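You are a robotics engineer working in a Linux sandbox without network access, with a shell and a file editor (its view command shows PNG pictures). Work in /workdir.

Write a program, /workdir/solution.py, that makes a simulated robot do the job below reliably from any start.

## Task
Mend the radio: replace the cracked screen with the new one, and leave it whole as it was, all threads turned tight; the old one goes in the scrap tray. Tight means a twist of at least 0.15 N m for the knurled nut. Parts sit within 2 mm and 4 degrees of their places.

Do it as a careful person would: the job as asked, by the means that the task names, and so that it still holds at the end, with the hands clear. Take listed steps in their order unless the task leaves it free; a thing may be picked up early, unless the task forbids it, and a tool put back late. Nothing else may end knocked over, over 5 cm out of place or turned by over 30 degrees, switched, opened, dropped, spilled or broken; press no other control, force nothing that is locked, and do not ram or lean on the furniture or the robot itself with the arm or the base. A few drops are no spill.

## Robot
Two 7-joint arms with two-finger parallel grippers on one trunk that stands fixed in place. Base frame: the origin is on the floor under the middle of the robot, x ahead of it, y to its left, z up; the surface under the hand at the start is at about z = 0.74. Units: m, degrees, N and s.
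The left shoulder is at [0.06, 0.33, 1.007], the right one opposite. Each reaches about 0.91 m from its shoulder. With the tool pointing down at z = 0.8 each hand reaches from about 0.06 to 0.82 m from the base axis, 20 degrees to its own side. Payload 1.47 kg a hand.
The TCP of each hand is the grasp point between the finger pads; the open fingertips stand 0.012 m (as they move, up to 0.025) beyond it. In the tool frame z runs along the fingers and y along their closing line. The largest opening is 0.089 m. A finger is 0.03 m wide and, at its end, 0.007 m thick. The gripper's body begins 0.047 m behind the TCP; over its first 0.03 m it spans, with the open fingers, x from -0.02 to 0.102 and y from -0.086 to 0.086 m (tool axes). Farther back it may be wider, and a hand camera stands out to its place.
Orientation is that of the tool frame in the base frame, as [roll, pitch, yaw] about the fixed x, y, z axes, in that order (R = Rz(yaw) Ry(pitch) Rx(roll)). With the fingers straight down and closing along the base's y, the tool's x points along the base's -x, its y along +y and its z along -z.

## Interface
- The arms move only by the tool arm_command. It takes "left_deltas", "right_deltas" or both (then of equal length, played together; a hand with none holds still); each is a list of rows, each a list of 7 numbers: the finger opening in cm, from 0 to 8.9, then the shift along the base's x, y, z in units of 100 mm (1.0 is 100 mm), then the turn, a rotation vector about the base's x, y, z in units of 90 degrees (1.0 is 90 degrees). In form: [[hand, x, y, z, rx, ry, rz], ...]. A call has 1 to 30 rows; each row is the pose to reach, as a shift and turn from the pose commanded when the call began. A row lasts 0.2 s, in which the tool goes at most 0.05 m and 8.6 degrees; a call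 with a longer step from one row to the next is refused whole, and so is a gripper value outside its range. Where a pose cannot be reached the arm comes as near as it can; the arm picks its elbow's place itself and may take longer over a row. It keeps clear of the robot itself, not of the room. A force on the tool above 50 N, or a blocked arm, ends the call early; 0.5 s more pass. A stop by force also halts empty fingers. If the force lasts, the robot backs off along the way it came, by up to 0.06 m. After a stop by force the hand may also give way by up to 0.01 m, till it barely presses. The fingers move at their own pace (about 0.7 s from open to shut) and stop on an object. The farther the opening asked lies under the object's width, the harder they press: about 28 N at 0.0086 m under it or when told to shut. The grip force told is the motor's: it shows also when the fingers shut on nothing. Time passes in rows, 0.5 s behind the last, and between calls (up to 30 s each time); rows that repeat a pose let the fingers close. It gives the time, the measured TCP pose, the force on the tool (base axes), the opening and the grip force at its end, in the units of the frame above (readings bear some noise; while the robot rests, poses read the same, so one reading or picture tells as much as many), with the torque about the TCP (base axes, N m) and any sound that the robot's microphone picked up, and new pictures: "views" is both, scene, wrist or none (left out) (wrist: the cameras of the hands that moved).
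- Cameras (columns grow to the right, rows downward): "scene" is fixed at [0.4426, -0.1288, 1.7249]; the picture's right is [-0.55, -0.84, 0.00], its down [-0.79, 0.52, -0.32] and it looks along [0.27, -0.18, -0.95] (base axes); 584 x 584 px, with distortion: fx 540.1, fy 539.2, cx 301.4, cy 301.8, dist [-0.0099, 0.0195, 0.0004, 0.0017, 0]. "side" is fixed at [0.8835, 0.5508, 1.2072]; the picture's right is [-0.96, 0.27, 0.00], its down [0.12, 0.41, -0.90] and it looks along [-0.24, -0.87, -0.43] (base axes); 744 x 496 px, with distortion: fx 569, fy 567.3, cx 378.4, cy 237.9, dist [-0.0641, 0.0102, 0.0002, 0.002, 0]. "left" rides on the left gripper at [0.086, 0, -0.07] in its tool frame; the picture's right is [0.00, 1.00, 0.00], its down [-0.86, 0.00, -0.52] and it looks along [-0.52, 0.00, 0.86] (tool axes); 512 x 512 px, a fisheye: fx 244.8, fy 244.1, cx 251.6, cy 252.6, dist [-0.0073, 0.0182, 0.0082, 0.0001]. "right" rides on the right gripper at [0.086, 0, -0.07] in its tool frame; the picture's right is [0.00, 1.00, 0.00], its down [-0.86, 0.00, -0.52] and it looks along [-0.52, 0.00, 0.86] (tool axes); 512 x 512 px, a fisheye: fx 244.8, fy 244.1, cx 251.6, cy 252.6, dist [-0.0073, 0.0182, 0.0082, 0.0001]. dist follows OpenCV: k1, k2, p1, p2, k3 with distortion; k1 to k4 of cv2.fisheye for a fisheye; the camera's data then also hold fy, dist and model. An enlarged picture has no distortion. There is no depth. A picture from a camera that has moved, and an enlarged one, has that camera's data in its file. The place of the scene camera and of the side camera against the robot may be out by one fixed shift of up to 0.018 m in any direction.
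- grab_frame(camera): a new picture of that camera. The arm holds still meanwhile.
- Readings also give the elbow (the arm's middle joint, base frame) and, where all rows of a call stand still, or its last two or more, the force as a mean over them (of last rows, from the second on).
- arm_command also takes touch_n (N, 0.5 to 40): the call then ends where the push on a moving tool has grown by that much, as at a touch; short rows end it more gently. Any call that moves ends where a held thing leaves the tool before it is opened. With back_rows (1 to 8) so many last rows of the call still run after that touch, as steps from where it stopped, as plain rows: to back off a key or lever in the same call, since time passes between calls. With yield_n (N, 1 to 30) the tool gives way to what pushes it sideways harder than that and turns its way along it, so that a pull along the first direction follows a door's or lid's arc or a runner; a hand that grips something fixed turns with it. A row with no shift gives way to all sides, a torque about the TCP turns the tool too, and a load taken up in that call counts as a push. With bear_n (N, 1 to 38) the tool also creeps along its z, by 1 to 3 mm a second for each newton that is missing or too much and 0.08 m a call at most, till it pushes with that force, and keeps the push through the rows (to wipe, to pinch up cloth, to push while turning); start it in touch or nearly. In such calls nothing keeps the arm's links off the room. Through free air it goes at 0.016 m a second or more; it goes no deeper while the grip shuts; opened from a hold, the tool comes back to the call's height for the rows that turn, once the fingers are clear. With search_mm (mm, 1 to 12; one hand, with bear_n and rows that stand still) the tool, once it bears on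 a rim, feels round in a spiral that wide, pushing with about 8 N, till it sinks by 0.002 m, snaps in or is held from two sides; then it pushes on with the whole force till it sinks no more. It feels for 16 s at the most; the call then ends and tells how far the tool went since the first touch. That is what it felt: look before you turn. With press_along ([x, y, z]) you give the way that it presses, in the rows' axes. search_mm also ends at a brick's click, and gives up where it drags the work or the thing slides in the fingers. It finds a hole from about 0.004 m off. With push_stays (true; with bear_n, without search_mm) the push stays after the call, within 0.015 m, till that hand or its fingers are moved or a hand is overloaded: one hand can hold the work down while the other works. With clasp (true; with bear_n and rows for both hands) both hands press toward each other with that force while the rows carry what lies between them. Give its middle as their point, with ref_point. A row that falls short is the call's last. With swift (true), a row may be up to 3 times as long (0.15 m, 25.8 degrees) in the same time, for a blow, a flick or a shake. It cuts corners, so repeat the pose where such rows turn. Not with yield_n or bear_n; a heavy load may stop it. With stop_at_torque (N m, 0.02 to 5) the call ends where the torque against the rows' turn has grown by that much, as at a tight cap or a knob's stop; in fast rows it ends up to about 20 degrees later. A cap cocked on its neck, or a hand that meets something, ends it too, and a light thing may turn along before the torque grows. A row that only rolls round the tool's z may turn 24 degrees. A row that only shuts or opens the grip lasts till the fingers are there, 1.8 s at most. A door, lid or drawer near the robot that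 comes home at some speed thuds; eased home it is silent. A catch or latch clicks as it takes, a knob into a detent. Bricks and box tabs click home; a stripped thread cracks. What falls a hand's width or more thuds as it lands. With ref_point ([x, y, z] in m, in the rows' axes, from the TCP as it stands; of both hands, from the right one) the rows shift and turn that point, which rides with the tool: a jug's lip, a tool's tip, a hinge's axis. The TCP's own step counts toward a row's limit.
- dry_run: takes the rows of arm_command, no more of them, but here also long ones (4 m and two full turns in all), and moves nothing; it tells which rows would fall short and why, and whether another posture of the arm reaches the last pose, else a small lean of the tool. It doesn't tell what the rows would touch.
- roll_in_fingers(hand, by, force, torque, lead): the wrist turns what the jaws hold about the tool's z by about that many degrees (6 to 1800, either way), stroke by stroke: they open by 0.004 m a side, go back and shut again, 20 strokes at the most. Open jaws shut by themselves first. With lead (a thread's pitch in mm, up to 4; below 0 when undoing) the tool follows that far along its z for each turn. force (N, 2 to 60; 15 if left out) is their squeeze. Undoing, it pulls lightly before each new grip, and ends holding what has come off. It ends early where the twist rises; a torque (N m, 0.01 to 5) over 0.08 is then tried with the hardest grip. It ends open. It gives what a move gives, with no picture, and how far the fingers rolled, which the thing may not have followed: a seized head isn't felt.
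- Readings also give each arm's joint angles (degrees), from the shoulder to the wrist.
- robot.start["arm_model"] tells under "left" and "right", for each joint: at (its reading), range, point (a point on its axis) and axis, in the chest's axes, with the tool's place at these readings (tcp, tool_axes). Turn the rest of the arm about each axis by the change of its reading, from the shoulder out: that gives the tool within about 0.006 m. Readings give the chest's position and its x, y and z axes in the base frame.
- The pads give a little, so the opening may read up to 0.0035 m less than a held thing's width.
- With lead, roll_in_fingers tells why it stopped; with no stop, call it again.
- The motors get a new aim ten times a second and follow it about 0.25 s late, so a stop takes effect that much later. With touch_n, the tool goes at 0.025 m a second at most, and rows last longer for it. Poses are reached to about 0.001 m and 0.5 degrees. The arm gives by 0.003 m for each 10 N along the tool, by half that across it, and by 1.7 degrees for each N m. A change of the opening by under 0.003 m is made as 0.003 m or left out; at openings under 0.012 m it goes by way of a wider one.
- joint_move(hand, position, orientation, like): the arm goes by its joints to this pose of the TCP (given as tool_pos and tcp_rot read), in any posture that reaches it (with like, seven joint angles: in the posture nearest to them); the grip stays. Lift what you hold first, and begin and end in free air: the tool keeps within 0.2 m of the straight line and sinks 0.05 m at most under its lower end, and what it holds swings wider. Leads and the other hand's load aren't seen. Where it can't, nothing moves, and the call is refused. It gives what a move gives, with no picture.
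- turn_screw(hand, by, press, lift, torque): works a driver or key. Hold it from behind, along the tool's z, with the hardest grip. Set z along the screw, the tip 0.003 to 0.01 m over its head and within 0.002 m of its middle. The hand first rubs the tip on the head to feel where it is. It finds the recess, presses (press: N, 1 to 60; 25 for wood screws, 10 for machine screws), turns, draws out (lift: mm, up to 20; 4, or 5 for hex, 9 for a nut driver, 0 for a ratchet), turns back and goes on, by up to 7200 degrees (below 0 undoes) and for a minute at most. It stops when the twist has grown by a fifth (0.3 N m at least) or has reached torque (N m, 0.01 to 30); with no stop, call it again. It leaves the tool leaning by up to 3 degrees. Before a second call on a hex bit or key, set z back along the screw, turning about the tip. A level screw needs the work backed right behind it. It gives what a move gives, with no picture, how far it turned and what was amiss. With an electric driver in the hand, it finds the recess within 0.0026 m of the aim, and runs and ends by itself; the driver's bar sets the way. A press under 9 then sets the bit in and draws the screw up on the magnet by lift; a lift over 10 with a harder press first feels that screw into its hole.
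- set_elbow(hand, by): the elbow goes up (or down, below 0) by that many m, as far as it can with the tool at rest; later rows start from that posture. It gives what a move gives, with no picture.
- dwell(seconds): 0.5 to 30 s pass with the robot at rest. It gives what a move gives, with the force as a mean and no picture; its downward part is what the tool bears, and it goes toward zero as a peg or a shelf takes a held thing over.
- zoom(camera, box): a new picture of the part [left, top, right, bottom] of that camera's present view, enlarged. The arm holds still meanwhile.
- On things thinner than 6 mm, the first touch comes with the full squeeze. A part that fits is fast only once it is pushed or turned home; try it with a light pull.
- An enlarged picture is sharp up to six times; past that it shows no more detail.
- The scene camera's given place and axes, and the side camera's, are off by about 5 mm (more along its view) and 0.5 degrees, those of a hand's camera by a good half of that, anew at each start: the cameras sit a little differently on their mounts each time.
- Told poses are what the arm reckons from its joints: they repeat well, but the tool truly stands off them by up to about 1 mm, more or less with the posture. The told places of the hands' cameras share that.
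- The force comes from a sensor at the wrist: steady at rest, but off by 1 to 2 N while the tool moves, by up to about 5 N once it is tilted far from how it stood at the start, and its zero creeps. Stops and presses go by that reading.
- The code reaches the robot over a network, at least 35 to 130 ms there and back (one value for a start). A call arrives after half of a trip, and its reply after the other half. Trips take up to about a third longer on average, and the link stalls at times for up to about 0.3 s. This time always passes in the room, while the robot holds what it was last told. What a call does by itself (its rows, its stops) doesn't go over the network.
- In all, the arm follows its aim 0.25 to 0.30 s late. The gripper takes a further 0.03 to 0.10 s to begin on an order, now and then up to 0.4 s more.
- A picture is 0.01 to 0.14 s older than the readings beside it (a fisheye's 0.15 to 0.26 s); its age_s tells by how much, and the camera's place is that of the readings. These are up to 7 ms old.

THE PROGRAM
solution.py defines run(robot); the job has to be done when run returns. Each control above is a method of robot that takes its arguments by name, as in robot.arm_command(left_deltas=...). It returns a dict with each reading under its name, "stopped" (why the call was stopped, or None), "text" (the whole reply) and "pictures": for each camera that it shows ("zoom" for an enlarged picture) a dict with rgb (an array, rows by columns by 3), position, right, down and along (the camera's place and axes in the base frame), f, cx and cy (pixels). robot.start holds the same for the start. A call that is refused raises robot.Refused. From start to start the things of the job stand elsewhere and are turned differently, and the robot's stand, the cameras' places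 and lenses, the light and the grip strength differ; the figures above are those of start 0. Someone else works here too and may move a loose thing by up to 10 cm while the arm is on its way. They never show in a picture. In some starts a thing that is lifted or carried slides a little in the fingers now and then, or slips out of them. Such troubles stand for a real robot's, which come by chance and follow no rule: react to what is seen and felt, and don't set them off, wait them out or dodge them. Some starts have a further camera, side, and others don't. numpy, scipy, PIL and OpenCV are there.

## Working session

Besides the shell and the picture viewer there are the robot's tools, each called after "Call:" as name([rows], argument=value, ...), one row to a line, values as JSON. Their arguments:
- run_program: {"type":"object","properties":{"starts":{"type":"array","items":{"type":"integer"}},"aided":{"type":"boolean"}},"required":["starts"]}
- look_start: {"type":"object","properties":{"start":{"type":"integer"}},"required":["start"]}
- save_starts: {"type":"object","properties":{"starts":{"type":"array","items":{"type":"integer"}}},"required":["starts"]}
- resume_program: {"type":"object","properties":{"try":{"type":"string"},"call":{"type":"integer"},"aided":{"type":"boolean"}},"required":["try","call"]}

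Start 0 reads:
clock: 0.0
left_tool_pos: [0.4628, 0.0128, 1.0199]
left_tcp_rot: [180.0, 0.0, -180.0]
left_ft_force: [0.0, 0.0, 0.0]
left_moment: [0.0, 0.0, 0.0]
left_grip_width: 0.0888
left_gripper_force: 0.0
left_joint angles: [24.8, 6.9, 14.3, 100.2, -1.8, 73.1, -140.5]
left_elbow: [0.132, 0.2821, 1.2921]
right_tool_pos: [0.4586, -0.4474, 1.0165]
right_tcp_rot: [179.9, 0.1, 180.0]
right_ft_force: [0.0, 0.0, 0.0]
right_moment: [0.0, 0.0, 0.0]
right_grip_width: 0.0888
right_gripper_force: 0.0
right_joint angles: [-76.1, -20.9, 52.1, 120.9, 17.2, 73.0, 148.9]
right_elbow: [0.082, -0.248, 1.2921]
chest position: [0.0, 0.0001, 1.007]
chest axes: [[1.0, 0.0, 0.0], [0.0, 1.0, 0.0], [0.0, 0.0, 1.0]]
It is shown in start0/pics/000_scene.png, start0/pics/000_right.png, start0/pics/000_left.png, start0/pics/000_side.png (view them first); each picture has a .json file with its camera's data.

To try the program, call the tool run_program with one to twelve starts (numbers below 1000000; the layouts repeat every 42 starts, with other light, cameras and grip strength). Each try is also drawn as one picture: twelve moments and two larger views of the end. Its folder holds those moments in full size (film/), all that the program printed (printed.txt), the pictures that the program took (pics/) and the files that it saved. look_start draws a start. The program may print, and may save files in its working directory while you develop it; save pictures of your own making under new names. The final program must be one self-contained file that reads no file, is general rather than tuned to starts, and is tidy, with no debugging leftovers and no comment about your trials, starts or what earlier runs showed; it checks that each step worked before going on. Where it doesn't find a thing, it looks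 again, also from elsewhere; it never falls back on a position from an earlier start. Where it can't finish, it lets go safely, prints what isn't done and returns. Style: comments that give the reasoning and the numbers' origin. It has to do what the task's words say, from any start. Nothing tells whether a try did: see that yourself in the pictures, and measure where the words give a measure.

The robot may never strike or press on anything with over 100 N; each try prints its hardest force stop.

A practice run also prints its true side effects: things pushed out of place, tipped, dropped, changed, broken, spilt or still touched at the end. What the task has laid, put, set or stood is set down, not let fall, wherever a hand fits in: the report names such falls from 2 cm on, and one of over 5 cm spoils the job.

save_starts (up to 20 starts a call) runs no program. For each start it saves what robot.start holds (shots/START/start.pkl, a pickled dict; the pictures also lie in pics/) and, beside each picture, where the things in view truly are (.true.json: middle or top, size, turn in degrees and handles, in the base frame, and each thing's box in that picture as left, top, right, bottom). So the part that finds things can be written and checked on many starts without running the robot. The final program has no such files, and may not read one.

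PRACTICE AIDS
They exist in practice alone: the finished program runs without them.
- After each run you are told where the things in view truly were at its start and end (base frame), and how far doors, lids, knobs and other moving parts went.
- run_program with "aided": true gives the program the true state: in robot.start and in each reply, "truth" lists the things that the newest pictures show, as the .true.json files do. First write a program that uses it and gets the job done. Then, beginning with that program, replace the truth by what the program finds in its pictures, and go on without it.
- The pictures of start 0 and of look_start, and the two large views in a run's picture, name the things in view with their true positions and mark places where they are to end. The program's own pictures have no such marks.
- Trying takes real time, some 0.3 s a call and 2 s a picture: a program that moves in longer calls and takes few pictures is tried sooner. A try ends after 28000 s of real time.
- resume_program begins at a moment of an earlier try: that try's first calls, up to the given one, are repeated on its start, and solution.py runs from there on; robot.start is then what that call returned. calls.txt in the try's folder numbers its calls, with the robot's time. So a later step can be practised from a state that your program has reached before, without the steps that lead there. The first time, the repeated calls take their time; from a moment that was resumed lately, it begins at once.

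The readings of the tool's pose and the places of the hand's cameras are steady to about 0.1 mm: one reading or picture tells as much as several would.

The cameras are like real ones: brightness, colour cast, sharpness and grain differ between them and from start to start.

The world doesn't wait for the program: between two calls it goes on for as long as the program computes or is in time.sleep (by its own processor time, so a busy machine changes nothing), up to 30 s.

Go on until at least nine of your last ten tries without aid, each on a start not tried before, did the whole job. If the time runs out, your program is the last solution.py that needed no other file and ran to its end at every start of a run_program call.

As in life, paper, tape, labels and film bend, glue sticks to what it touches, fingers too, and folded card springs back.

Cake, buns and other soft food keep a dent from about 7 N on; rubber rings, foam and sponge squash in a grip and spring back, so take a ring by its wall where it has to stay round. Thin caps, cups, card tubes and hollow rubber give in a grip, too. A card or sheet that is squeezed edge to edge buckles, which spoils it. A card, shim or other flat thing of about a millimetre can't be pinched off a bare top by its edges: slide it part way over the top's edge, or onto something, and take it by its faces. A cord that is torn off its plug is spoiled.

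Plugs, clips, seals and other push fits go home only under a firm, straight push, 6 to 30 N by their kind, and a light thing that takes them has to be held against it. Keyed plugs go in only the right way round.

```bash
cd /workdir; ls -laR . | head -50; cat start0/pics/*.json; nproc; free -g; python3 -c "import cv2, numpy, scipy; print(cv2.__version__, numpy.__version__, scipy.__version__)"
```

```text
.:
total 16
drwxr-xr-x  4 agent agent 4096 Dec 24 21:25 .
drwxr-xr-x 22 root  root  4096 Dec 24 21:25 ..
drwxr-xr-x  2 agent agent 4096 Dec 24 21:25 pics
drwxr-xr-x  3 agent agent 4096 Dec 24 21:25 start0

./pics:
total 8
drwxr-xr-x 2 agent agent 4096 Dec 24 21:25 .
drwxr-xr-x 4 agent agent 4096 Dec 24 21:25 ..

./start0:
total 12
drwxr-xr-x 3 agent agent 4096 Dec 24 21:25 .
drwxr-xr-x 4 agent agent 4096 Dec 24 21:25 ..
drwxr-xr-x 2 agent agent 4096 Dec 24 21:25 pics

./start0/pics:
total 1488
drwxr-xr-x 2 agent agent   4096 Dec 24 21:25 .
drwxr-xr-x 3 agent agent   4096 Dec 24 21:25 ..
-rw-r--r-- 1 agent agent    269 Jan  1  1970 000_left.json
-rw-r--r-- 1 agent agent 270190 Jan  1  1970 000_left.png
-rw-r--r-- 1 agent agent    272 Jan  1  1970 000_right.json
-rw-r--r-- 1 agent agent 300122 Jan  1  1970 000_right.png
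-rw-r--r-- 1 agent agent    277 Jan  1  1970 000_scene.json
-rw-r--r-- 1 agent agent 419071 Jan  1  1970 000_scene.png
-rw-r--r-- 1 agent agent    274 Jan  1  1970 000_side.json
-rw-r--r-- 1 agent agent 502493 Jan  1  1970 000_side.png
{"position": [0.3764, 0.0123, 1.0892], "right": [0.0007, 1.0, 0.0008], "down": [0.8548, -0.0011, 0.519], "along": [0.519, 0.0003, -0.8548], "f": 244.8, "cx": 251.6, "cy": 252.6, "fy": 244.1, "dist": [-0.0073, 0.0182, 0.0082, 0.0001], "model": "fisheye", "age_s": 0.165}{"position": [0.3733, -0.4478, 1.0866], "right": [0.0009, 1.0, 0.0023], "down": [0.8545, -0.0019, 0.5194], "along": [0.5194, 0.0016, -0.8545], "f": 244.8, "cx": 251.6, "cy": 252.6, "fy": 244.1, "dist": [-0.0073, 0.0182, 0.0082, 0.0001], "model": "fisheye", "age_s": 0.222}{"position": [0.4426, -0.1288, 1.7249], "right": [-0.5492, -0.8357, 0.0], "down": [-0.7916, 0.5203, -0.3204], "along": [0.2678, -0.176, -0.9473], "f": 540.1, "cx": 301.4, "cy": 301.8, "fy": 539.2, "dist": [-0.0099, 0.0195, 0.0004, 0.0017, 0], "model": "radial", "age_s": 0.046}{"position": [0.8835, 0.5508, 1.2072], "right": [-0.9628, 0.2703, 0.0], "down": [0.1153, 0.4105, -0.9046], "along": [-0.2445, -0.8709, -0.4263], "f": 569.0, "cx": 378.4, "cy": 237.9, "fy": 567.3, "dist": [-0.0641, 0.0102, 0.0002, 0.002, 0], "model": "radial", "age_s": 0.05}2
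               total        used        free      shared  buff/cache   available
Mem:               3           0           3           0           0           3
Swap:              0           0           0
4.12.0 2.3.5 1.16.1
```

View /workdir/start0/pics/000_scene.png

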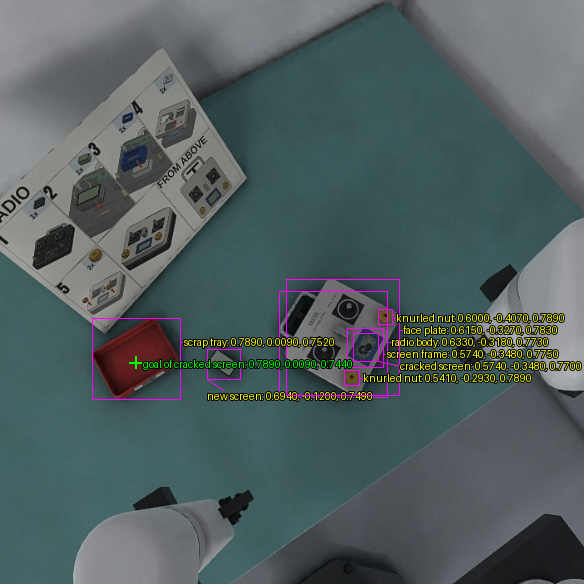

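View /workdir/start0/pics/000_right.png

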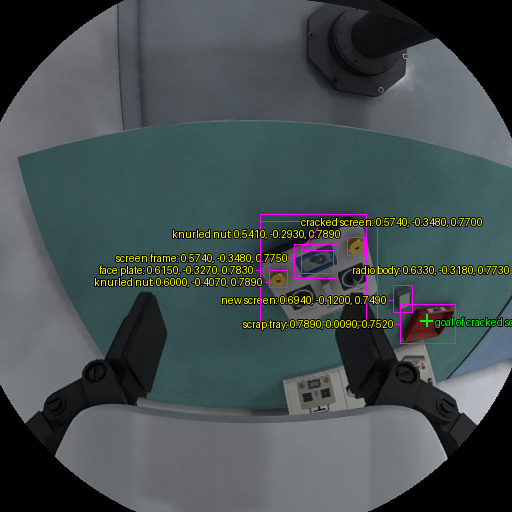

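View /workdir/start0/pics/000_left.png

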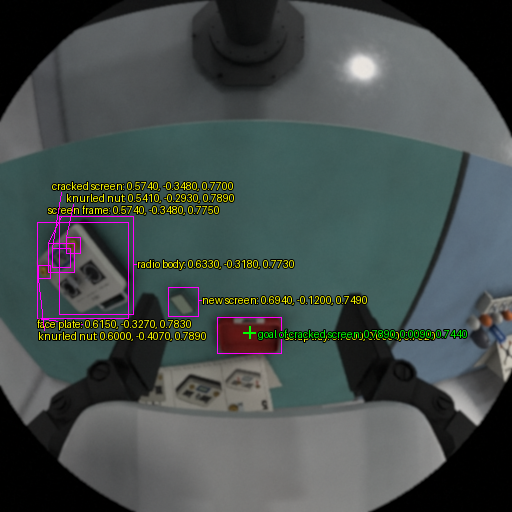

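View /workdir/start0/pics/000_side.png

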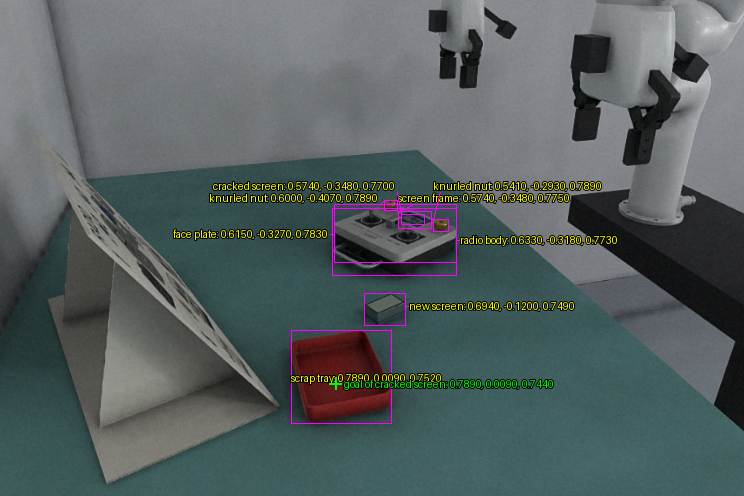

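Call:
save_starts(starts=[0,1,2,3,4,5,6,7,8,9,10,11,12,13,14,15,16,17,18,19])

```text
shots/0: start.pkl, pics/000_scene.true.json, pics/000_right.true.json, pics/000_left.true.json, pics/000_side.true.json
shots/1: start.pkl, pics/000_scene.true.json, pics/000_right.true.json, pics/000_left.true.json, pics/000_side.true.json
shots/2: start.pkl, pics/000_scene.true.json, pics/000_right.true.json, pics/000_left.true.json, pics/000_side.true.json
shots/3: start.pkl, pics/000_scene.true.json, pics/000_right.true.json, pics/000_left.true.json, pics/000_side.true.json
shots/4: start.pkl, pics/000_scene.true.json, pics/000_right.true.json, pics/000_left.true.json, pics/000_side.true.json
shots/5: start.pkl, pics/000_scene.true.json, pics/000_right.true.json, pics/000_left.true.json, pics/000_side.true.json
shots/6: start.pkl, pics/000_scene.true.json, pics/000_right.true.json, pics/000_left.true.json, pics/000_side.true.json
shots/7: start.pkl, pics/000_scene.true.json, pics/000_right.true.json, pics/000_left.true.json, pics/000_side.true.json
shots/8: start.pkl, pics/000_scene.true.json, pics/000_right.true.json, pics/000_left.true.json, pics/000_side.true.json
shots/9: start.pkl, pics/000_scene.true.json, pics/000_right.true.json, pics/000_left.true.json, pics/000_side.true.json
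shots/10: start.pkl, pics/000_scene.true.json, pics/000_right.true.json, pics/000_left.true.json, pics/000_side.true.json
shots/11: start.pkl, pics/000_scene.true.json, pics/000_right.true.json, pics/000_left.true.json, pics/000_side.true.json
shots/12: start.pkl, pics/000_scene.true.json, pics/000_right.true.json, pics/000_left.true.json, pics/000_side.true.json
shots/13: start.pkl, pics/000_scene.true.json, pics/000_right.true.json, pics/000_left.true.json, pics/000_side.true.json
shots/14: start.pkl, pics/000_scene.true.json, pics/000_right.true.json, pics/000_left.true.json, pics/000_side.true.json
shots/15: start.pkl, pics/000_scene.true.json, pics/000_right.true.json, pics/000_left.true.json, pics/000_side.true.json
shots/16: start.pkl, pics/000_scene.true.json, pics/000_right.true.json, pics/000_left.true.json, pics/000_side.true.json
shots/17: start.pkl, pics/000_scene.true.json, pics/000_right.true.json, pics/000_left.true.json, pics/000_side.true.json
shots/18: start.pkl, pics/000_scene.true.json, pics/000_right.true.json, pics/000_left.true.json, pics/000_side.true.json
shots/19: start.pkl, pics/000_scene.true.json, pics/000_right.true.json, pics/000_left.true.json, pics/000_side.true.json
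```

Call:
look_start(start=1)

```text
clock: 0.0
left_tool_pos: [0.463, -0.0021, 1.0599]
left_tcp_rot: [-180.0, 0.0, 180.0]
left_ft_force: [0.0, 0.0, 0.0]
left_moment: [0.0, 0.0, 0.0]
left_grip_width: 0.0888
left_gripper_force: 0.1
left_joint angles: [27.8, 8.7, 12.9, 91.4, -2.0, 80.1, -139.1]
left_elbow: [0.1389, 0.275, 1.2889]
right_tool_pos: [0.3585, -0.4417, 1.0959]
right_tcp_rot: [180.0, 0.0, -179.9]
right_ft_force: [0.0, 0.0, 0.0]
right_moment: [0.0, 0.0, 0.0]
right_grip_width: 0.0888
right_gripper_force: 0.0
right_joint angles: [-62.7, -36.7, 28.8, 123.3, 16.7, 89.9, 141.0]
right_elbow: [0.019, -0.196, 1.2689]
chest position: [0.0002, 0.0, 1.0069]
chest axes: [[1.0, 0.0, 0.0], [0.0, 1.0, 0.0], [0.0, 0.0, 1.0]]
pictures: runs/002_start1/pics/000_scene.png, runs/002_start1/pics/000_right.png, runs/002_start1/pics/000_left.png, runs/002_start1/pics/000_side.png
```

```bash
cd /workdir; cat shots/0/pics/000_scene.true.json; echo; ls shots/0 shots/0/pics; python3 -c "
import pickle
s=pickle.load(open('shots/0/start.pkl','rb'))
for k,v in s.items():
    if k=='pictures':
        for c,p in v.items(): print(c,{a:(b if a!='rgb' else b.shape) for a,b in p.items()})
    else: print(k,':',v)
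"
```

```text
{"time_s": 0.0, "things": [{"name": "radio body", "centre": [0.633, -0.318, 0.773], "size": [0.17, 0.19, 0.066], "yaw": -63.0, "tilt": 0, "foot_top_z": [0.74, 0.806], "box": [279, 291, 387, 397]}, {"name": "new screen", "centre": [0.694, -0.12, 0.749], "size": [0.052, 0.032, 0.019], "yaw": -157.0, "tilt": 0, "foot_top_z": [0.74, 0.759], "box": [207, 349, 240, 379]}, {"name": "screen frame", "centre": [0.574, -0.348, 0.775], "size": [0.065, 0.045, 0.018], "yaw": -63.0, "tilt": 0, "foot_top_z": [0.766, 0.783], "box": [347, 328, 383, 367]}, {"name": "face plate", "centre": [0.615, -0.327, 0.783], "size": [0.17, 0.15, 0.034], "yaw": -63.0, "tilt": 0, "foot_top_z": [0.766, 0.8], "box": [286, 279, 399, 395]}, {"name": "knurled nut", "centre": [0.541, -0.293, 0.789], "size": [0.025, 0.024, 0.014], "yaw": -63.0, "tilt": 0, "foot_top_z": [0.782, 0.796], "box": [344, 370, 359, 385]}, {"name": "knurled nut", "centre": [0.6, -0.407, 0.789], "size": [0.025, 0.024, 0.014], "yaw": -63.0, "tilt": 0, "foot_top_z": [0.782, 0.796], "box": [378, 309, 392, 324]}, {"name": "cracked screen", "centre": [0.574, -0.348, 0.77], "size": [0.052, 0.032, 0.019], "yaw": -63.0, "tilt": 0, "foot_top_z": [0.761, 0.78], "box": [353, 333, 378, 361]}, {"name": "scrap", "top": [0.789, 0.009, 0.744], "size": [0.124, 0.094], "yaw": -90.0}, {"name": "scrap tray", "centre": [0.789, 0.009, 0.752], "size": [0.13, 0.1, 0.025], "yaw": -90.0, "tilt": 0, "foot_top_z": [0.74, 0.765], "box": [92, 318, 180, 399]}]}
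shots/0:
pics
start.pkl

shots/0/pics:
000_left.json
000_left.png
000_left.true.json
000_right.json
000_right.png
000_right.true.json
000_scene.json
000_scene.png
000_scene.true.json
000_side.json
000_side.png
000_side.true.json
stopped : None
text : clock: 0.0
left_tool_pos: [0.4628, 0.0128, 1.0199]
left_tcp_rot: [180.0, 0.0, -180.0]
left_ft_force: [0.0, 0.0, 0.0]
left_moment: [0.0, 0.0, 0.0]
left_grip_width: 0.0888
left_gripper_force: 0.0
left_joint angles: [24.8, 6.9, 14.3, 100.2, -1.8, 73.1, -140.5]
left_elbow: [0.132, 0.2821, 1.2921]
right_tool_pos: [0.4586, -0.4474, 1.0165]
right_tcp_rot: [179.9, 0.1, 180.0]
right_ft_force: [0.0, 0.0, 0.0]
right_moment: [0.0, 0.0, 0.0]
right_grip_width: 0.0888
right_gripper_force: 0.0
right_joint angles: [-76.1, -20.9, 52.1, 120.9, 17.2, 73.0, 148.9]
right_elbow: [0.082, -0.248, 1.2921]
chest position: [0.0, 0.0001, 1.007]
chest axes: [[1.0, 0.0, 0.0], [0.0, 1.0, 0.0], [0.0, 0.0, 1.0]]
clock : 0.0
left_tool_pos : [0.4628, 0.0128, 1.0199]
left_tcp_rot : [180.0, 0.0, -180.0]
left_ft_force : [0.0, 0.0, 0.0]
left_moment : [0.0, 0.0, 0.0]
left_grip_width : 0.0888
left_gripper_force : 0.0
left_joint angles : [24.8, 6.9, 14.3, 100.2, -1.8, 73.1, -140.5]
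left_elbow : [0.132, 0.2821, 1.2921]
right_tool_pos : [0.4586, -0.4474, 1.0165]
right_tcp_rot : [179.9, 0.1, 180.0]
right_ft_force : [0.0, 0.0, 0.0]
right_moment : [0.0, 0.0, 0.0]
right_grip_width : 0.0888
right_gripper_force : 0.0
right_joint angles : [-76.1, -20.9, 52.1, 120.9, 17.2, 73.0, 148.9]
right_elbow : [0.082, -0.248, 1.2921]
chest position : [0.0, 0.0001, 1.007]
chest axes : [[1.0, 0.0, 0.0], [0.0, 1.0, 0.0], [0.0, 0.0, 1.0]]
scene {'position': array([ 0.4426, -0.1288,  1.7249]), 'right': array([-0.5492, -0.8357,  0.    ]), 'down': array([-0.7916,  0.5203, -0.3204]), 'along': array([ 0.2678, -0.176 , -0.9473]), 'f': 540.1, 'cx': 301.4, 'cy': 301.8, 'fy': 539.2, 'dist': array([-0.0099,  0.0195,  0.0004,  0.0017,  0.    ]), 'model': 'radial', 'age_s': 0.046, 'rgb': (584, 584, 3)}
right {'position': array([ 0.3733, -0.4478,  1.0866]), 'right': array([9.0e-04, 1.0e+00, 2.3e-03]), 'down': array([ 0.8545, -0.0019,  0.5194]), 'along': array([ 0.5194,  0.0016, -0.8545]), 'f': 244.8, 'cx': 251.6, 'cy': 252.6, 'fy': 244.1, 'dist': array([-0.0073,  0.0182,  0.0082,  0.0001]), 'model': 'fisheye', 'age_s': 0.222, 'rgb': (512, 512, 3)}
left {'position': array([0.3764, 0.0123, 1.0892]), 'right': array([7.e-04, 1.e+00, 8.e-04]), 'down': array([ 0.8548, -0.0011,  0.519 ]), 'along': array([ 5.190e-01,  3.000e-04, -8.548e-01]), 'f': 244.8, 'cx': 251.6, 'cy': 252.6, 'fy': 244.1, 'dist': array([-0.0073,  0.0182,  0.0082,  0.0001]), 'model': 'fisheye', 'age_s': 0.165, 'rgb': (512, 512, 3)}
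side {'position': array([0.8835, 0.5508, 1.2072]), 'right': array([-0.9628,  0.2703,  0.    ]), 'down': array([ 0.1153,  0.4105, -0.9046]), 'along': array([-0.2445, -0.8709, -0.4263]), 'f': 569.0, 'cx': 378.4, 'cy': 237.9, 'fy': 567.3, 'dist': array([-0.0641,  0.0102,  0.0002,  0.002 ,  0.    ]), 'model': 'radial', 'age_s': 0.05, 'rgb': (496, 744, 3)}
arm_model : {'left': {'at': [24.81, 6.88, 14.28, 100.2, -1.77, 73.08, -140.47], 'range': [[-175.0, 175.0], [-116.0, 118.0], [-175.0, 175.0], [-3.0, 181.0], [-175.0, 175.0], [-95.0, 178.0], [-175.0, 175.0]], 'point': [[0.06, 0.33, 0.0], [0.06, 0.33, 0.0], [0.0918, 0.3153, 0.2909], [0.1323, 0.2823, 0.2848], [0.404, 0.0614, 0.2596], [0.404, 0.0614, 0.2596], [0.4627, 0.013, 0.1627]], 'axis': [[0.0, 0.0, -1.0], [0.4196, 0.9077, 0.0], [-0.1087, 0.0502, -0.9928], [0.629, 0.7769, -0.0295], [-0.7384, 0.6088, 0.2901], [0.6362, 0.7715, 0.0001], [-0.0008, 0.0006, 1.0]], 'slides': [False, False, False, False, False, False, False], 'tcp': [0.4628, 0.0129, 0.0129], 'tool_axes': [[-1.0, -0.0004, -0.0008], [-0.0004, 1.0, -0.0006], [0.0008, -0.0006, -1.0]]}, 'right': {'at': [-76.15, -20.89, 52.12, 120.85, 17.22, 73.04, 148.92], 'range': [[-175.0, 175.0], [-116.0, 118.0], [-175.0, 175.0], [-3.0, 181.0], [-175.0, 175.0], [-95.0, 178.0], [-175.0, 175.0]], 'point': [[0.06, -0.33, 0.0], [0.06, -0.33, 0.0], [0.035, -0.2286, 0.2737], [0.0824, -0.2479, 0.2852], [0.3934, -0.4085, 0.2564], [0.3934, -0.4085, 0.2564], [0.4586, -0.4476, 0.1594]], 'axis': [[0.0, 0.0, 1.0], [0.9709, 0.2394, 0.0], [-0.0854, 0.3462, 0.9343], [0.4195, 0.863, -0.2815], [0.8196, -0.4934, -0.2912], [0.5162, 0.8565, 0.0019], [0.0014, 0.0013, -1.0]], 'slides': [False, False, False, False, False, False, False], 'tcp': [0.4588, -0.4474, 0.0096], 'tool_axes': [[-1.0, 0.0001, -0.0014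], [0.0001, 1.0, 0.0013], [0.0014, 0.0013, -1.0]]}}
```

```bash
cd /workdir; mkdir -p v; python3 -c "
import pickle,cv2,numpy as np
ims=[]
for i in range(12):
    s=pickle.load(open(f'shots/{i}/start.pkl','rb'))
    im=s['pictures']['scene']['rgb']
    print(i,im.shape,list(s['pictures']))
    im=cv2.resize(im,(500,500)); im=im.copy()
    cv2.putText(im,str(i),(10,30),0,1,(255,255,0),2)
    ims.append(im)
m=np.vstack([np.hstack(ims[j*4:j*4+4]) for j in range(3)])
cv2.imwrite('v/m.png',m[...,::-1])
"
```

```text
0 (584, 584, 3) ['scene', 'right', 'left', 'side']
1 (584, 584, 3) ['scene', 'right', 'left', 'side']
2 (584, 584, 3) ['scene', 'right', 'left', 'side']
3 (584, 584, 3) ['scene', 'right', 'left', 'side']
4 (584, 584, 3) ['scene', 'right', 'left', 'side']
5 (584, 584, 3) ['scene', 'right', 'left', 'side']
6 (584, 584, 3) ['scene', 'right', 'left', 'side']
7 (584, 584, 3) ['scene', 'right', 'left', 'side']
8 (584, 584, 3) ['scene', 'right', 'left', 'side']
9 (584, 584, 3) ['scene', 'right', 'left', 'side']
10 (584, 584, 3) ['scene', 'right', 'left', 'side']
11 (584, 584, 3) ['scene', 'right', 'left', 'side']
```

View /workdir/v/m.png

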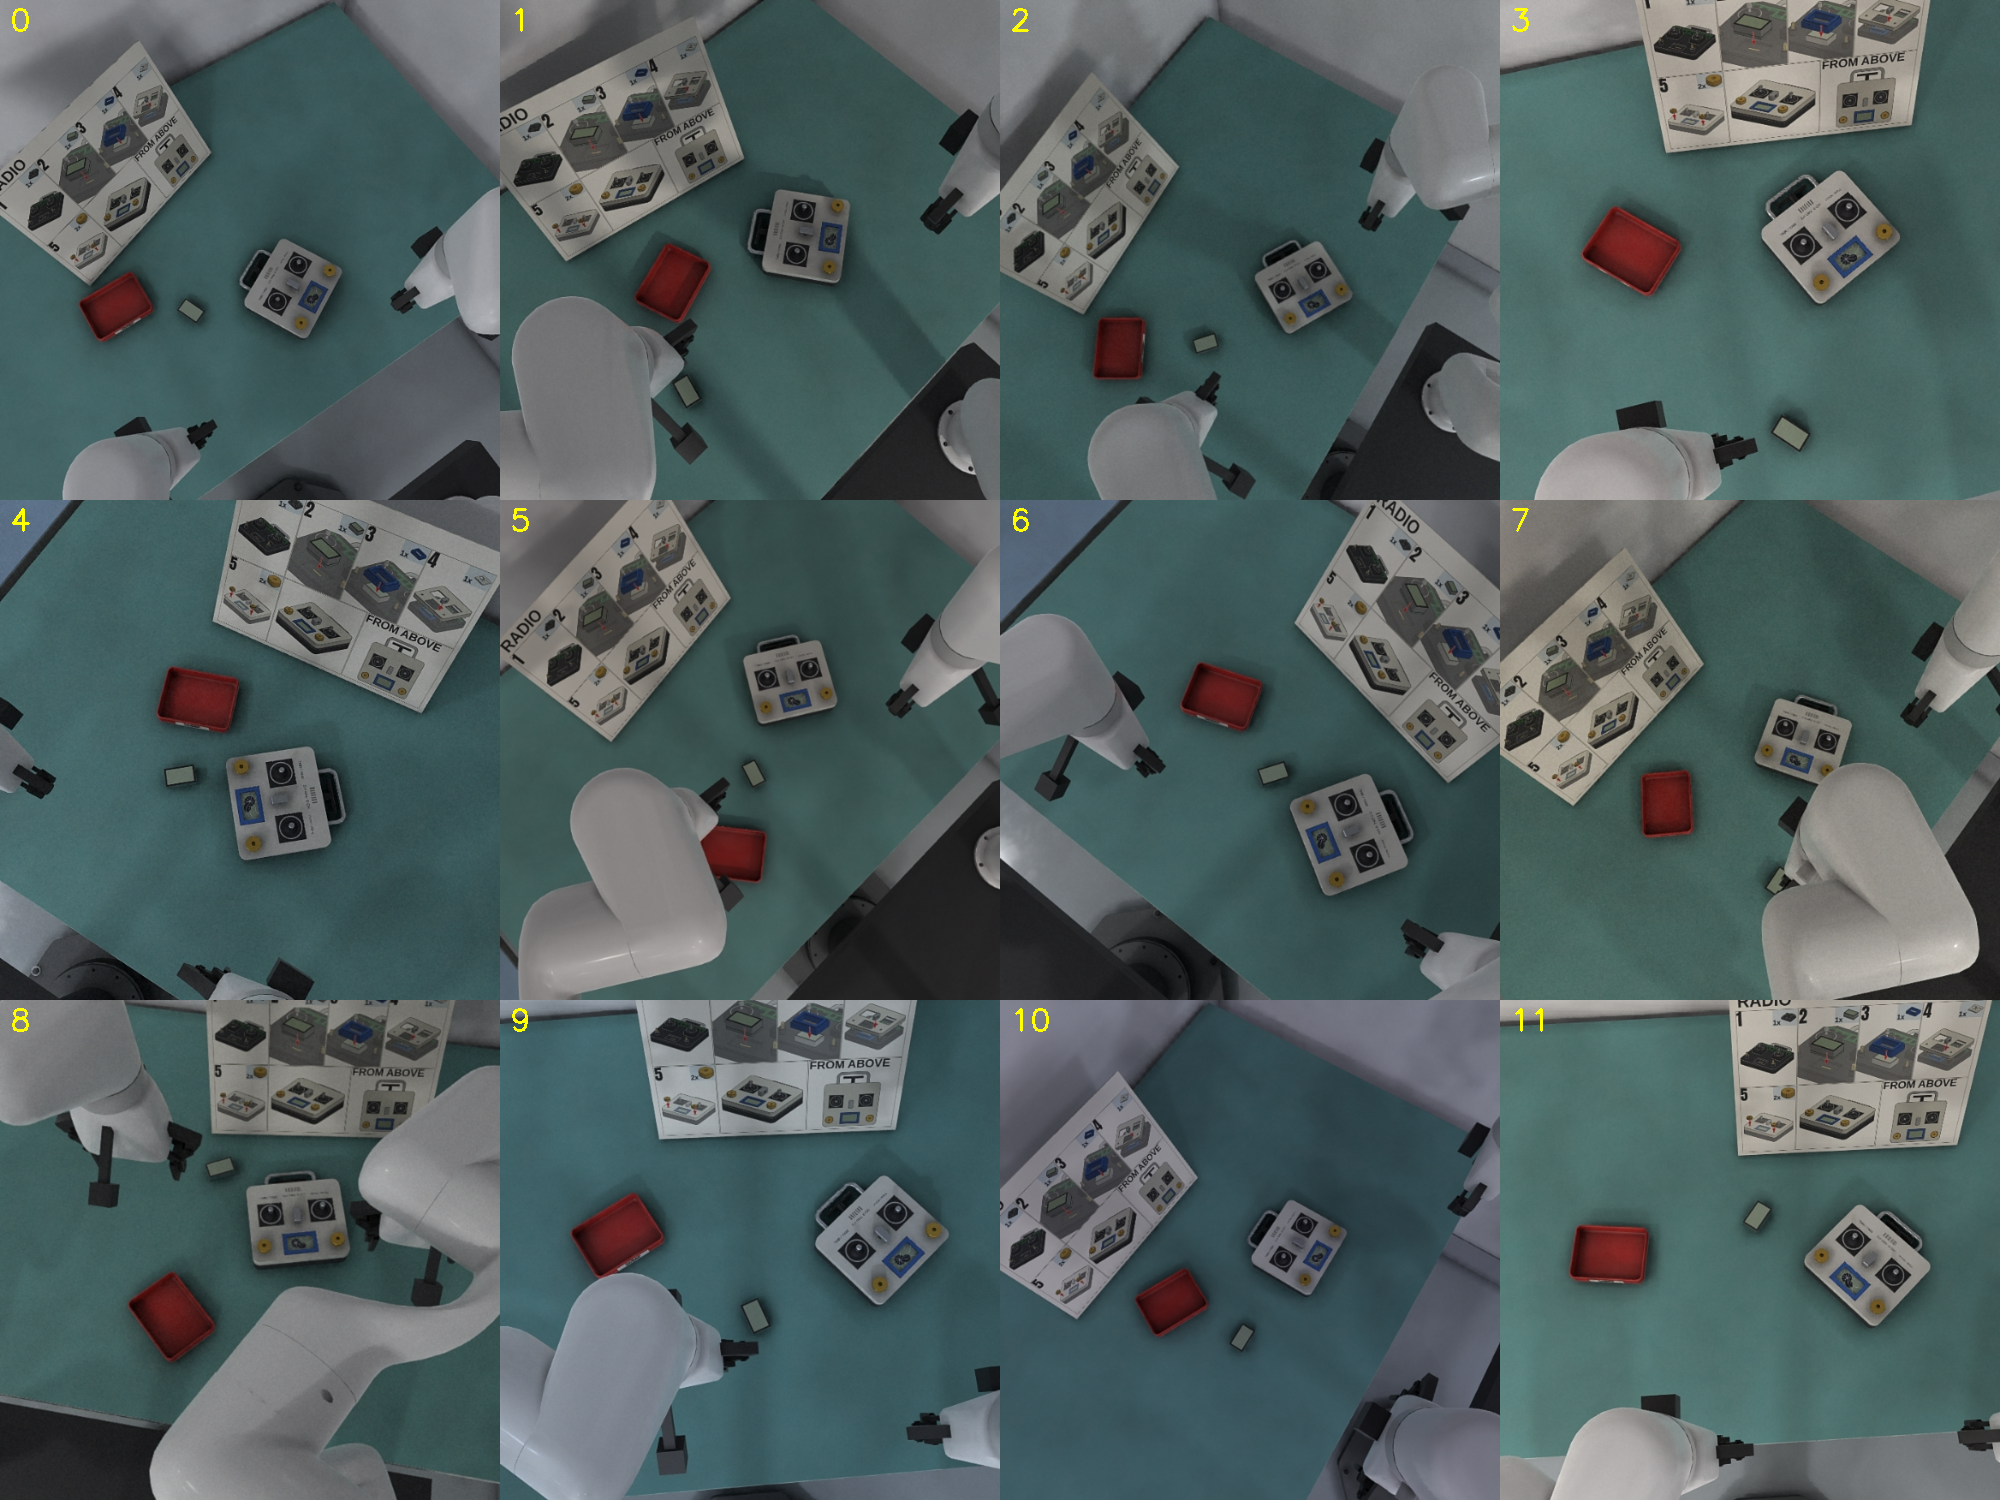

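Call:
save_starts(starts=[20,21,22,23,24,25,26,27,28,29,30,31,32,33,34,35,36,37,38,39])

```text
shots/20: start.pkl, pics/000_scene.true.json, pics/000_right.true.json, pics/000_left.true.json, pics/000_side.true.json
shots/21: start.pkl, pics/000_scene.true.json, pics/000_right.true.json, pics/000_left.true.json, pics/000_side.true.json
shots/22: start.pkl, pics/000_scene.true.json, pics/000_right.true.json, pics/000_left.true.json, pics/000_side.true.json
shots/23: start.pkl, pics/000_scene.true.json, pics/000_right.true.json, pics/000_left.true.json, pics/000_side.true.json
shots/24: start.pkl, pics/000_scene.true.json, pics/000_right.true.json, pics/000_left.true.json, pics/000_side.true.json
shots/25: start.pkl, pics/000_scene.true.json, pics/000_right.true.json, pics/000_left.true.json, pics/000_side.true.json
shots/26: start.pkl, pics/000_scene.true.json, pics/000_right.true.json, pics/000_left.true.json, pics/000_side.true.json
shots/27: start.pkl, pics/000_scene.true.json, pics/000_right.true.json, pics/000_left.true.json, pics/000_side.true.json
shots/28: start.pkl, pics/000_scene.true.json, pics/000_right.true.json, pics/000_left.true.json, pics/000_side.true.json
shots/29: start.pkl, pics/000_scene.true.json, pics/000_right.true.json, pics/000_left.true.json, pics/000_side.true.json
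shots/30: start.pkl, pics/000_scene.true.json, pics/000_right.true.json, pics/000_left.true.json, pics/000_side.true.json
shots/31: start.pkl, pics/000_scene.true.json, pics/000_right.true.json, pics/000_left.true.json, pics/000_side.true.json
shots/32: start.pkl, pics/000_scene.true.json, pics/000_right.true.json, pics/000_left.true.json, pics/000_side.true.json
shots/33: start.pkl, pics/000_scene.true.json, pics/000_right.true.json, pics/000_left.true.json, pics/000_side.true.json
shots/34: start.pkl, pics/000_scene.true.json, pics/000_right.true.json, pics/000_left.true.json, pics/000_side.true.json
shots/35: start.pkl, pics/000_scene.true.json, pics/000_right.true.json, pics/000_left.true.json, pics/000_side.true.json
shots/36: start.pkl, pics/000_scene.true.json, pics/000_right.true.json, pics/000_left.true.json, pics/000_side.true.json
shots/37: start.pkl, pics/000_scene.true.json, pics/000_right.true.json, pics/000_left.true.json, pics/000_side.true.json
shots/38: start.pkl, pics/000_scene.true.json, pics/000_right.true.json, pics/000_left.true.json, pics/000_side.true.json
shots/39: start.pkl, pics/000_scene.true.json, pics/000_right.true.json, pics/000_left.true.json, pics/000_side.true.json
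```

Call:
save_starts(starts=[40,41,42,43,44,45])

```text
shots/40: start.pkl, pics/000_scene.true.json, pics/000_right.true.json, pics/000_left.true.json, pics/000_side.true.json
shots/41: start.pkl, pics/000_scene.true.json, pics/000_right.true.json, pics/000_left.true.json, pics/000_side.true.json
shots/42: start.pkl, pics/000_scene.true.json, pics/000_right.true.json, pics/000_left.true.json, pics/000_side.true.json
shots/43: start.pkl, pics/000_scene.true.json, pics/000_right.true.json, pics/000_left.true.json, pics/000_side.true.json
shots/44: start.pkl, pics/000_scene.true.json, pics/000_right.true.json, pics/000_left.true.json, pics/000_side.true.json
shots/45: start.pkl, pics/000_scene.true.json, pics/000_right.true.json, pics/000_left.true.json, pics/000_side.true.json
```

```bash
cd /workdir; cat > tab.py <<'E'
import json,glob,pickle,numpy as np
for i in range(46):
    T={}
    for f in sorted(glob.glob(f'shots/{i}/pics/*.true.json')):
        for t in json.load(open(f))['things']:
            T.setdefault(t['name'],t)
    s=pickle.load(open(f'shots/{i}/start.pkl','rb'))
    def g(n):
        t=T.get(n)
        return 'None' if t is None else '%.3f %.3f %.3f y%4d'%(*t['centre'],t['yaw'])
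    print(i,'| R',g('radio body'),'| N',g('new screen'),'| T',g('scrap tray'),'|',len(s['pictures']),np.round(s['left_tool_pos'],2),np.round(s['right_tool_pos'],2),s['chest position'][2],[n for n in T if n not in('radio body','new screen','scrap tray','scrap','knurled nut','face plate','screen frame','cracked screen')])
E
python3 tab.py
```

```text
0 | R 0.633 -0.318 0.773 y -63 | N 0.694 -0.120 0.749 y-157 | T 0.789 0.009 0.752 y -90 | 4 [0.46 0.01 1.02] [ 0.46 -0.45  1.02] 1.007 []
1 | R 0.540 -0.367 0.773 y -54 | N 0.466 -0.015 0.749 y -12 | T 0.637 -0.130 0.752 y 110 | 4 [ 0.46 -0.    1.06] [ 0.36 -0.44  1.1 ] 1.0069 []
2 | R 0.469 -0.371 0.773 y-117 | N 0.563 -0.141 0.749 y-129 | T 0.714 -0.029 0.752 y -57 | 4 [ 0.46 -0.02  1.09] [ 0.4  -0.48  1.07] 1.0069 []
3 | R 0.774 -0.238 0.773 y -65 | N 0.480 -0.112 0.749 y  43 | T None | 4 [0.5  0.02 1.08] [ 0.5  -0.4   1.08] 1.007 []
4 | R 0.632 -0.178 0.773 y-140 | N 0.577 0.003 0.749 y 131 | T 0.711 0.052 0.752 y -70 | 4 [0.44 0.13 1.  ] [ 0.37 -0.27  1.07] 1.0071 []
5 | R 0.639 -0.284 0.773 y-120 | N 0.535 -0.084 0.749 y 163 | T 0.449 0.060 0.752 y  39 | 4 [0.49 0.08 1.09] [ 0.42 -0.31  1.06] 1.0072 []
6 | R 0.585 -0.184 0.773 y-123 | N 0.581 -0.008 0.749 y 145 | T 0.643 0.157 0.752 y -72 | 4 [0.44 0.15 1.  ] [ 0.46 -0.34  1.06] 1.0071 []
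7 | R 0.547 -0.168 0.773 y-159 | N 0.400 0.102 0.749 y  95 | T None | 4 [0.39 0.07 1.09] [ 0.4  -0.23  1.05] 1.0069 []
8 | R 0.574 -0.186 0.773 y -75 | N 0.652 -0.031 0.749 y 117 | T 0.351 -0.004 0.752 y-132 | 4 [0.46 0.01 1.08] [ 0.41 -0.34  1.06] 1.0072 []
9 | R 0.709 -0.266 0.773 y -50 | N 0.586 -0.062 0.749 y  20 | T 0.741 0.158 0.752 y -61 | 4 [0.5  0.02 1.07] [ 0.4  -0.28  1.05] 1.0069 []
10 | R 0.670 -0.248 0.773 y -89 | N 0.648 -0.016 0.749 y -89 | T None | 4 [0.39 0.03 1.1 ] [ 0.43 -0.41  1.03] 1.007 []
11 | R 0.678 -0.206 0.773 y-138 | N 0.773 -0.007 0.749 y -36 | T None | 4 [0.38 0.11 1.07] [ 0.38 -0.27  1.08] 1.0071 []
12 | R 0.398 -0.092 0.773 y -76 | N 0.424 0.072 0.749 y-177 | T 0.618 0.022 0.752 y -98 | 4 [0.45 0.12 1.03] [ 0.42 -0.33  1.06] 1.0069 []
13 | R 0.672 -0.114 0.773 y -91 | N 0.406 0.133 0.749 y 106 | T 0.631 0.126 0.752 y   2 | 4 [0.45 0.11 0.99] [ 0.55 -0.31  1.  ] 1.007 []
14 | R 0.697 -0.429 0.773 y -30 | N 0.707 -0.220 0.749 y  11 | T 0.612 -0.091 0.752 y -16 | 4 [ 0.46 -0.02  1.09] [ 0.39 -0.5   1.08] 1.0069 []
15 | R 0.670 -0.221 0.773 y -44 | N 0.674 -0.013 0.749 y 152 | T None | 4 [0.51 0.02 1.01] [ 0.44 -0.37  0.99] 1.0069 []
16 | R 0.675 -0.175 0.773 y -53 | N 0.452 -0.230 0.749 y -19 | T 0.500 0.107 0.752 y 174 | 4 [0.38 0.09 1.07] [ 0.49 -0.41  1.07] 1.007 []
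17 | R 0.510 -0.165 0.773 y -84 | N 0.677 -0.177 0.749 y 171 | T 0.612 0.133 0.752 y-125 | 4 [0.38 0.08 1.09] [ 0.43 -0.29  1.04] 1.0071 []
18 | R 0.768 -0.245 0.773 y -96 | N 0.564 -0.001 0.749 y 128 | T 0.779 0.001 0.752 y -69 | 4 [0.46 0.03 1.04] [ 0.43 -0.32  1.02] 1.007 []
19 | R 0.656 -0.178 0.773 y -20 | N 0.489 -0.252 0.749 y-123 | T 0.561 0.049 0.752 y-121 | 4 [0.38 0.08 1.09] [ 0.45 -0.3   1.03] 1.007 []
20 | R 0.665 -0.214 0.773 y-114 | N 0.578 -0.001 0.749 y -99 | T 0.746 0.100 0.752 y -74 | 4 [0.46 0.04 0.99] [ 0.42 -0.35  1.03] 1.007 []
21 | R 0.659 -0.319 0.773 y-150 | N 0.730 -0.084 0.749 y -38 | T 0.664 0.074 0.752 y -83 | 4 [0.52 0.   1.04] [ 0.42 -0.34  1.05] 1.0071 []
22 | R 0.771 -0.215 0.773 y -83 | N 0.787 0.002 0.749 y  24 | T 0.699 0.228 0.752 y -46 | 4 [0.44 0.13 1.06] [ 0.37 -0.28  1.1 ] 1.0073 []
23 | R 0.707 -0.343 0.773 y -71 | N 0.689 -0.149 0.749 y 144 | T 0.611 0.016 0.752 y 153 | 4 [ 0.46 -0.02  1.01] [ 0.43 -0.47  1.03] 1.0069 []
24 | R 0.540 -0.145 0.773 y -60 | N 0.635 0.014 0.749 y  -7 | T 0.569 0.172 0.752 y-104 | 4 [0.46 0.07 1.  ] [ 0.4  -0.23  1.05] 1.0069 []
25 | R 0.504 -0.098 0.773 y-160 | N 0.618 0.135 0.749 y  80 | T 0.475 0.138 0.752 y -63 | 4 [0.36 0.15 1.09] [ 0.43 -0.16  1.02] 1.0069 []
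26 | R 0.786 -0.213 0.773 y -88 | N 0.625 -0.166 0.749 y  50 | T 0.654 0.013 0.752 y-159 | 4 [0.45 0.11 1.02] [ 0.38 -0.26  1.08] 1.0071 []
27 | R 0.602 -0.112 0.773 y -90 | N 0.392 -0.078 0.749 y -72 | T 0.544 0.168 0.752 y -72 | 4 [0.44 0.16 1.07] [ 0.39 -0.25  1.1 ] 1.007 []
28 | R 0.741 -0.132 0.773 y-100 | N 0.659 0.046 0.749 y -86 | T None | 4 [0.44 0.15 0.99] [ 0.43 -0.18  1.05] 1.007 []
29 | R 0.648 -0.089 0.773 y-123 | N 0.534 0.125 0.749 y  78 | T 0.609 0.292 0.752 y -61 | 4 [0.47 0.25 1.02] [ 0.37 -0.14  1.08] 1.0071 []
30 | R 0.734 -0.430 0.773 y-132 | N 0.470 -0.259 0.749 y   3 | T None | 4 [ 0.39 -0.03  1.09] [ 0.35 -0.49  1.1 ] 1.0069 []
31 | R 0.560 -0.057 0.773 y-104 | N 0.809 -0.101 0.749 y -19 | T 0.595 0.167 0.752 y 156 | 4 [0.44 0.15 1.04] [ 0.42 -0.19  1.02] 1.0069 []
32 | R 0.635 -0.204 0.773 y-102 | N 0.714 0.054 0.749 y-102 | T 0.575 0.117 0.752 y-121 | 4 [0.45 0.08 0.99] [ 0.37 -0.27  1.07] 1.007 []
33 | R 0.725 -0.247 0.773 y-127 | N 0.528 -0.183 0.749 y 129 | T None | 4 [0.38 0.09 1.06] [ 0.46 -0.31  0.99] 1.0069 []
34 | R 0.626 -0.257 0.773 y -54 | N 0.506 -0.077 0.749 y 116 | T 0.633 0.201 0.752 y -67 | 4 [ 0.46 -0.01  1.05] [ 0.47 -0.37  1.  ] 1.0071 []
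35 | R 0.570 -0.267 0.773 y -57 | N 0.693 -0.087 0.749 y   7 | T 0.516 0.070 0.752 y -95 | 4 [ 0.46 -0.02  1.01] [ 0.4  -0.43  1.09] 1.0071 []
36 | R 0.594 -0.105 0.773 y-150 | N 0.656 0.083 0.749 y 174 | T 0.579 0.302 0.752 y -74 | 4 [0.41 0.21 1.06] [ 0.44 -0.15  1.02] 1.0069 []
37 | R 0.551 -0.236 0.773 y -92 | N 0.608 -0.101 0.749 y  37 | T 0.866 0.038 0.752 y -94 | 4 [0.54 0.09 1.02] [ 0.37 -0.28  1.07] 1.0069 []
38 | R 0.661 -0.196 0.773 y-115 | N 0.688 0.038 0.749 y  73 | T 0.520 0.041 0.752 y -81 | 4 [0.39 0.07 1.07] [ 0.47 -0.32  0.99] 1.007 []
39 | R 0.553 -0.280 0.773 y-110 | N 0.546 -0.032 0.749 y-164 | T 0.707 -0.084 0.752 y-163 | 4 [0.46 0.03 1.02] [ 0.35 -0.3   1.1 ] 1.0071 []
40 | R 0.540 -0.240 0.773 y -87 | N 0.503 0.080 0.749 y 103 | T 0.722 -0.144 0.752 y  89 | 4 [0.49 0.02 1.03] [ 0.42 -0.51  1.02] 1.0071 []
41 | R 0.637 -0.160 0.773 y -73 | N 0.447 -0.174 0.749 y 116 | T 0.503 0.167 0.752 y -57 | 4 [0.44 0.14 1.06] [ 0.47 -0.26  1.  ] 1.007 []
42 | R 0.633 -0.318 0.773 y -63 | N 0.694 -0.120 0.749 y-157 | T 0.789 0.009 0.752 y -90 | 4 [ 0.46 -0.03  0.99] [ 0.46 -0.44  1.  ] 1.007 []
43 | R 0.540 -0.367 0.773 y -54 | N 0.466 -0.015 0.749 y -12 | T 0.637 -0.130 0.752 y 110 | 4 [ 0.39 -0.05  1.1 ] [ 0.38 -0.54  1.1 ] 1.0072 []
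44 | R 0.469 -0.371 0.773 y-117 | N 0.563 -0.141 0.749 y-129 | T 0.714 -0.029 0.752 y -57 | 4 [ 0.46 -0.02  1.09] [ 0.31 -0.47  1.08] 1.0069 []
45 | R 0.774 -0.238 0.773 y -65 | N 0.480 -0.112 0.749 y  43 | T None | 4 [0.39 0.05 1.06] [ 0.5  -0.43  1.02] 1.0071 []
```

```bash
cd /workdir; cat shots/3/pics/000_scene.true.json; echo; cat shots/7/pics/000_scene.true.json; echo; cat > solution.py <<'E'
import numpy as np, cv2
def run(robot):
    def z(cam,box,name):
        r=robot.zoom(camera=cam,box=box)
        p=r['pictures']['zoom']
        print(name,p['rgb'].shape,{k:v for k,v in p.items() if k!='rgb'})
        cv2.imwrite(name+'.png',p['rgb'][...,::-1])
    z('scene',[265,0,565,200],'sheet')
    z('scene',[275,10,385,110],'s12')
    z('scene',[380,10,560,110],'s34')
    z('scene',[275,90,455,180],'s56')
    z('scene',[345,230,515,390],'radio')
    z('scene',[275,225,325,275],'new')
    z('side',[0,0,744,496],'sideall')
    print(robot.start['truth'])
    print(dir(robot))
E
```

```text
{"time_s": 0.0, "things": [{"name": "radio body", "centre": [0.774, -0.238, 0.773], "size": [0.17, 0.19, 0.066], "yaw": -65.0, "tilt": 0, "foot_top_z": [0.74, 0.806], "box": [305, 203, 460, 358]}, {"name": "new screen", "centre": [0.48, -0.112, 0.749], "size": [0.052, 0.032, 0.019], "yaw": 43.0, "tilt": 0, "foot_top_z": [0.74, 0.759], "box": [315, 484, 363, 528]}, {"name": "screen frame", "centre": [0.715, -0.267, 0.775], "size": [0.065, 0.045, 0.018], "yaw": -65.0, "tilt": 0, "foot_top_z": [0.766, 0.783], "box": [382, 275, 435, 325]}, {"name": "face plate", "centre": [0.756, -0.247, 0.783], "size": [0.17, 0.15, 0.034], "yaw": -65.0, "tilt": 0, "foot_top_z": [0.766, 0.8], "box": [306, 199, 467, 354]}, {"name": "knurled nut", "centre": [0.684, -0.21, 0.789], "size": [0.025, 0.024, 0.014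], "yaw": -65.0, "tilt": 0, "foot_top_z": [0.782, 0.796], "box": [365, 320, 385, 340]}, {"name": "knurled nut", "centre": [0.738, -0.326, 0.789], "size": [0.025, 0.024, 0.014], "yaw": -65.0, "tilt": 0, "foot_top_z": [0.782, 0.796], "box": [438, 261, 458, 281]}, {"name": "cracked screen", "centre": [0.715, -0.267, 0.77], "size": [0.052, 0.032, 0.019], "yaw": -65.0, "tilt": 0, "foot_top_z": [0.761, 0.78], "box": [390, 283, 428, 318]}, {"name": "scrap", "top": [0.811, 0.064, 0.744], "size": [0.124, 0.094], "yaw": -134.0}]}
{"time_s": 0.0, "things": [{"name": "radio body", "centre": [0.547, -0.168, 0.773], "size": [0.17, 0.19, 0.066], "yaw": -159.0, "tilt": 0, "foot_top_z": [0.74, 0.806], "box": [298, 228, 398, 335]}, {"name": "new screen", "centre": [0.4, 0.102, 0.749], "size": [0.052, 0.032, 0.019], "yaw": 95.0, "tilt": 0, "foot_top_z": [0.74, 0.759], "box": [309, 427, 332, 462]}, {"name": "screen frame", "centre": [0.524, -0.107, 0.775], "size": [0.065, 0.045, 0.018], "yaw": -159.0, "tilt": 0, "foot_top_z": [0.766, 0.783], "box": [326, 289, 367, 320]}, {"name": "face plate", "centre": [0.541, -0.15, 0.783], "size": [0.17, 0.15, 0.034], "yaw": -159.0, "tilt": 0, "foot_top_z": [0.766, 0.8], "box": [297, 232, 411, 332]}, {"name": "knurled nut", "centre": [0.583, -0.081, 0.789], "size": [0.025, 0.024, 0.014], "yaw": -159.0, "tilt": 0, "foot_top_z": [0.782, 0.796], "box": [305, 285, 319, 300]}, {"name": "knurled nut", "centre": [0.463, -0.126, 0.789], "size": [0.025, 0.024, 0.014], "yaw": -159.0, "tilt": 0, "foot_top_z": [0.782, 0.796], "box": [374, 308, 389, 324]}, {"name": "cracked screen", "centre": [0.524, -0.107, 0.77], "size": [0.052, 0.032, 0.019], "yaw": -159.0, "tilt": 0, "foot_top_z": [0.761, 0.78], "box": [332, 293, 362, 315]}, {"name": "scrap", "top": [0.674, 0.13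, 0.744], "size": [0.124, 0.094], "yaw": 136.0}]}
```

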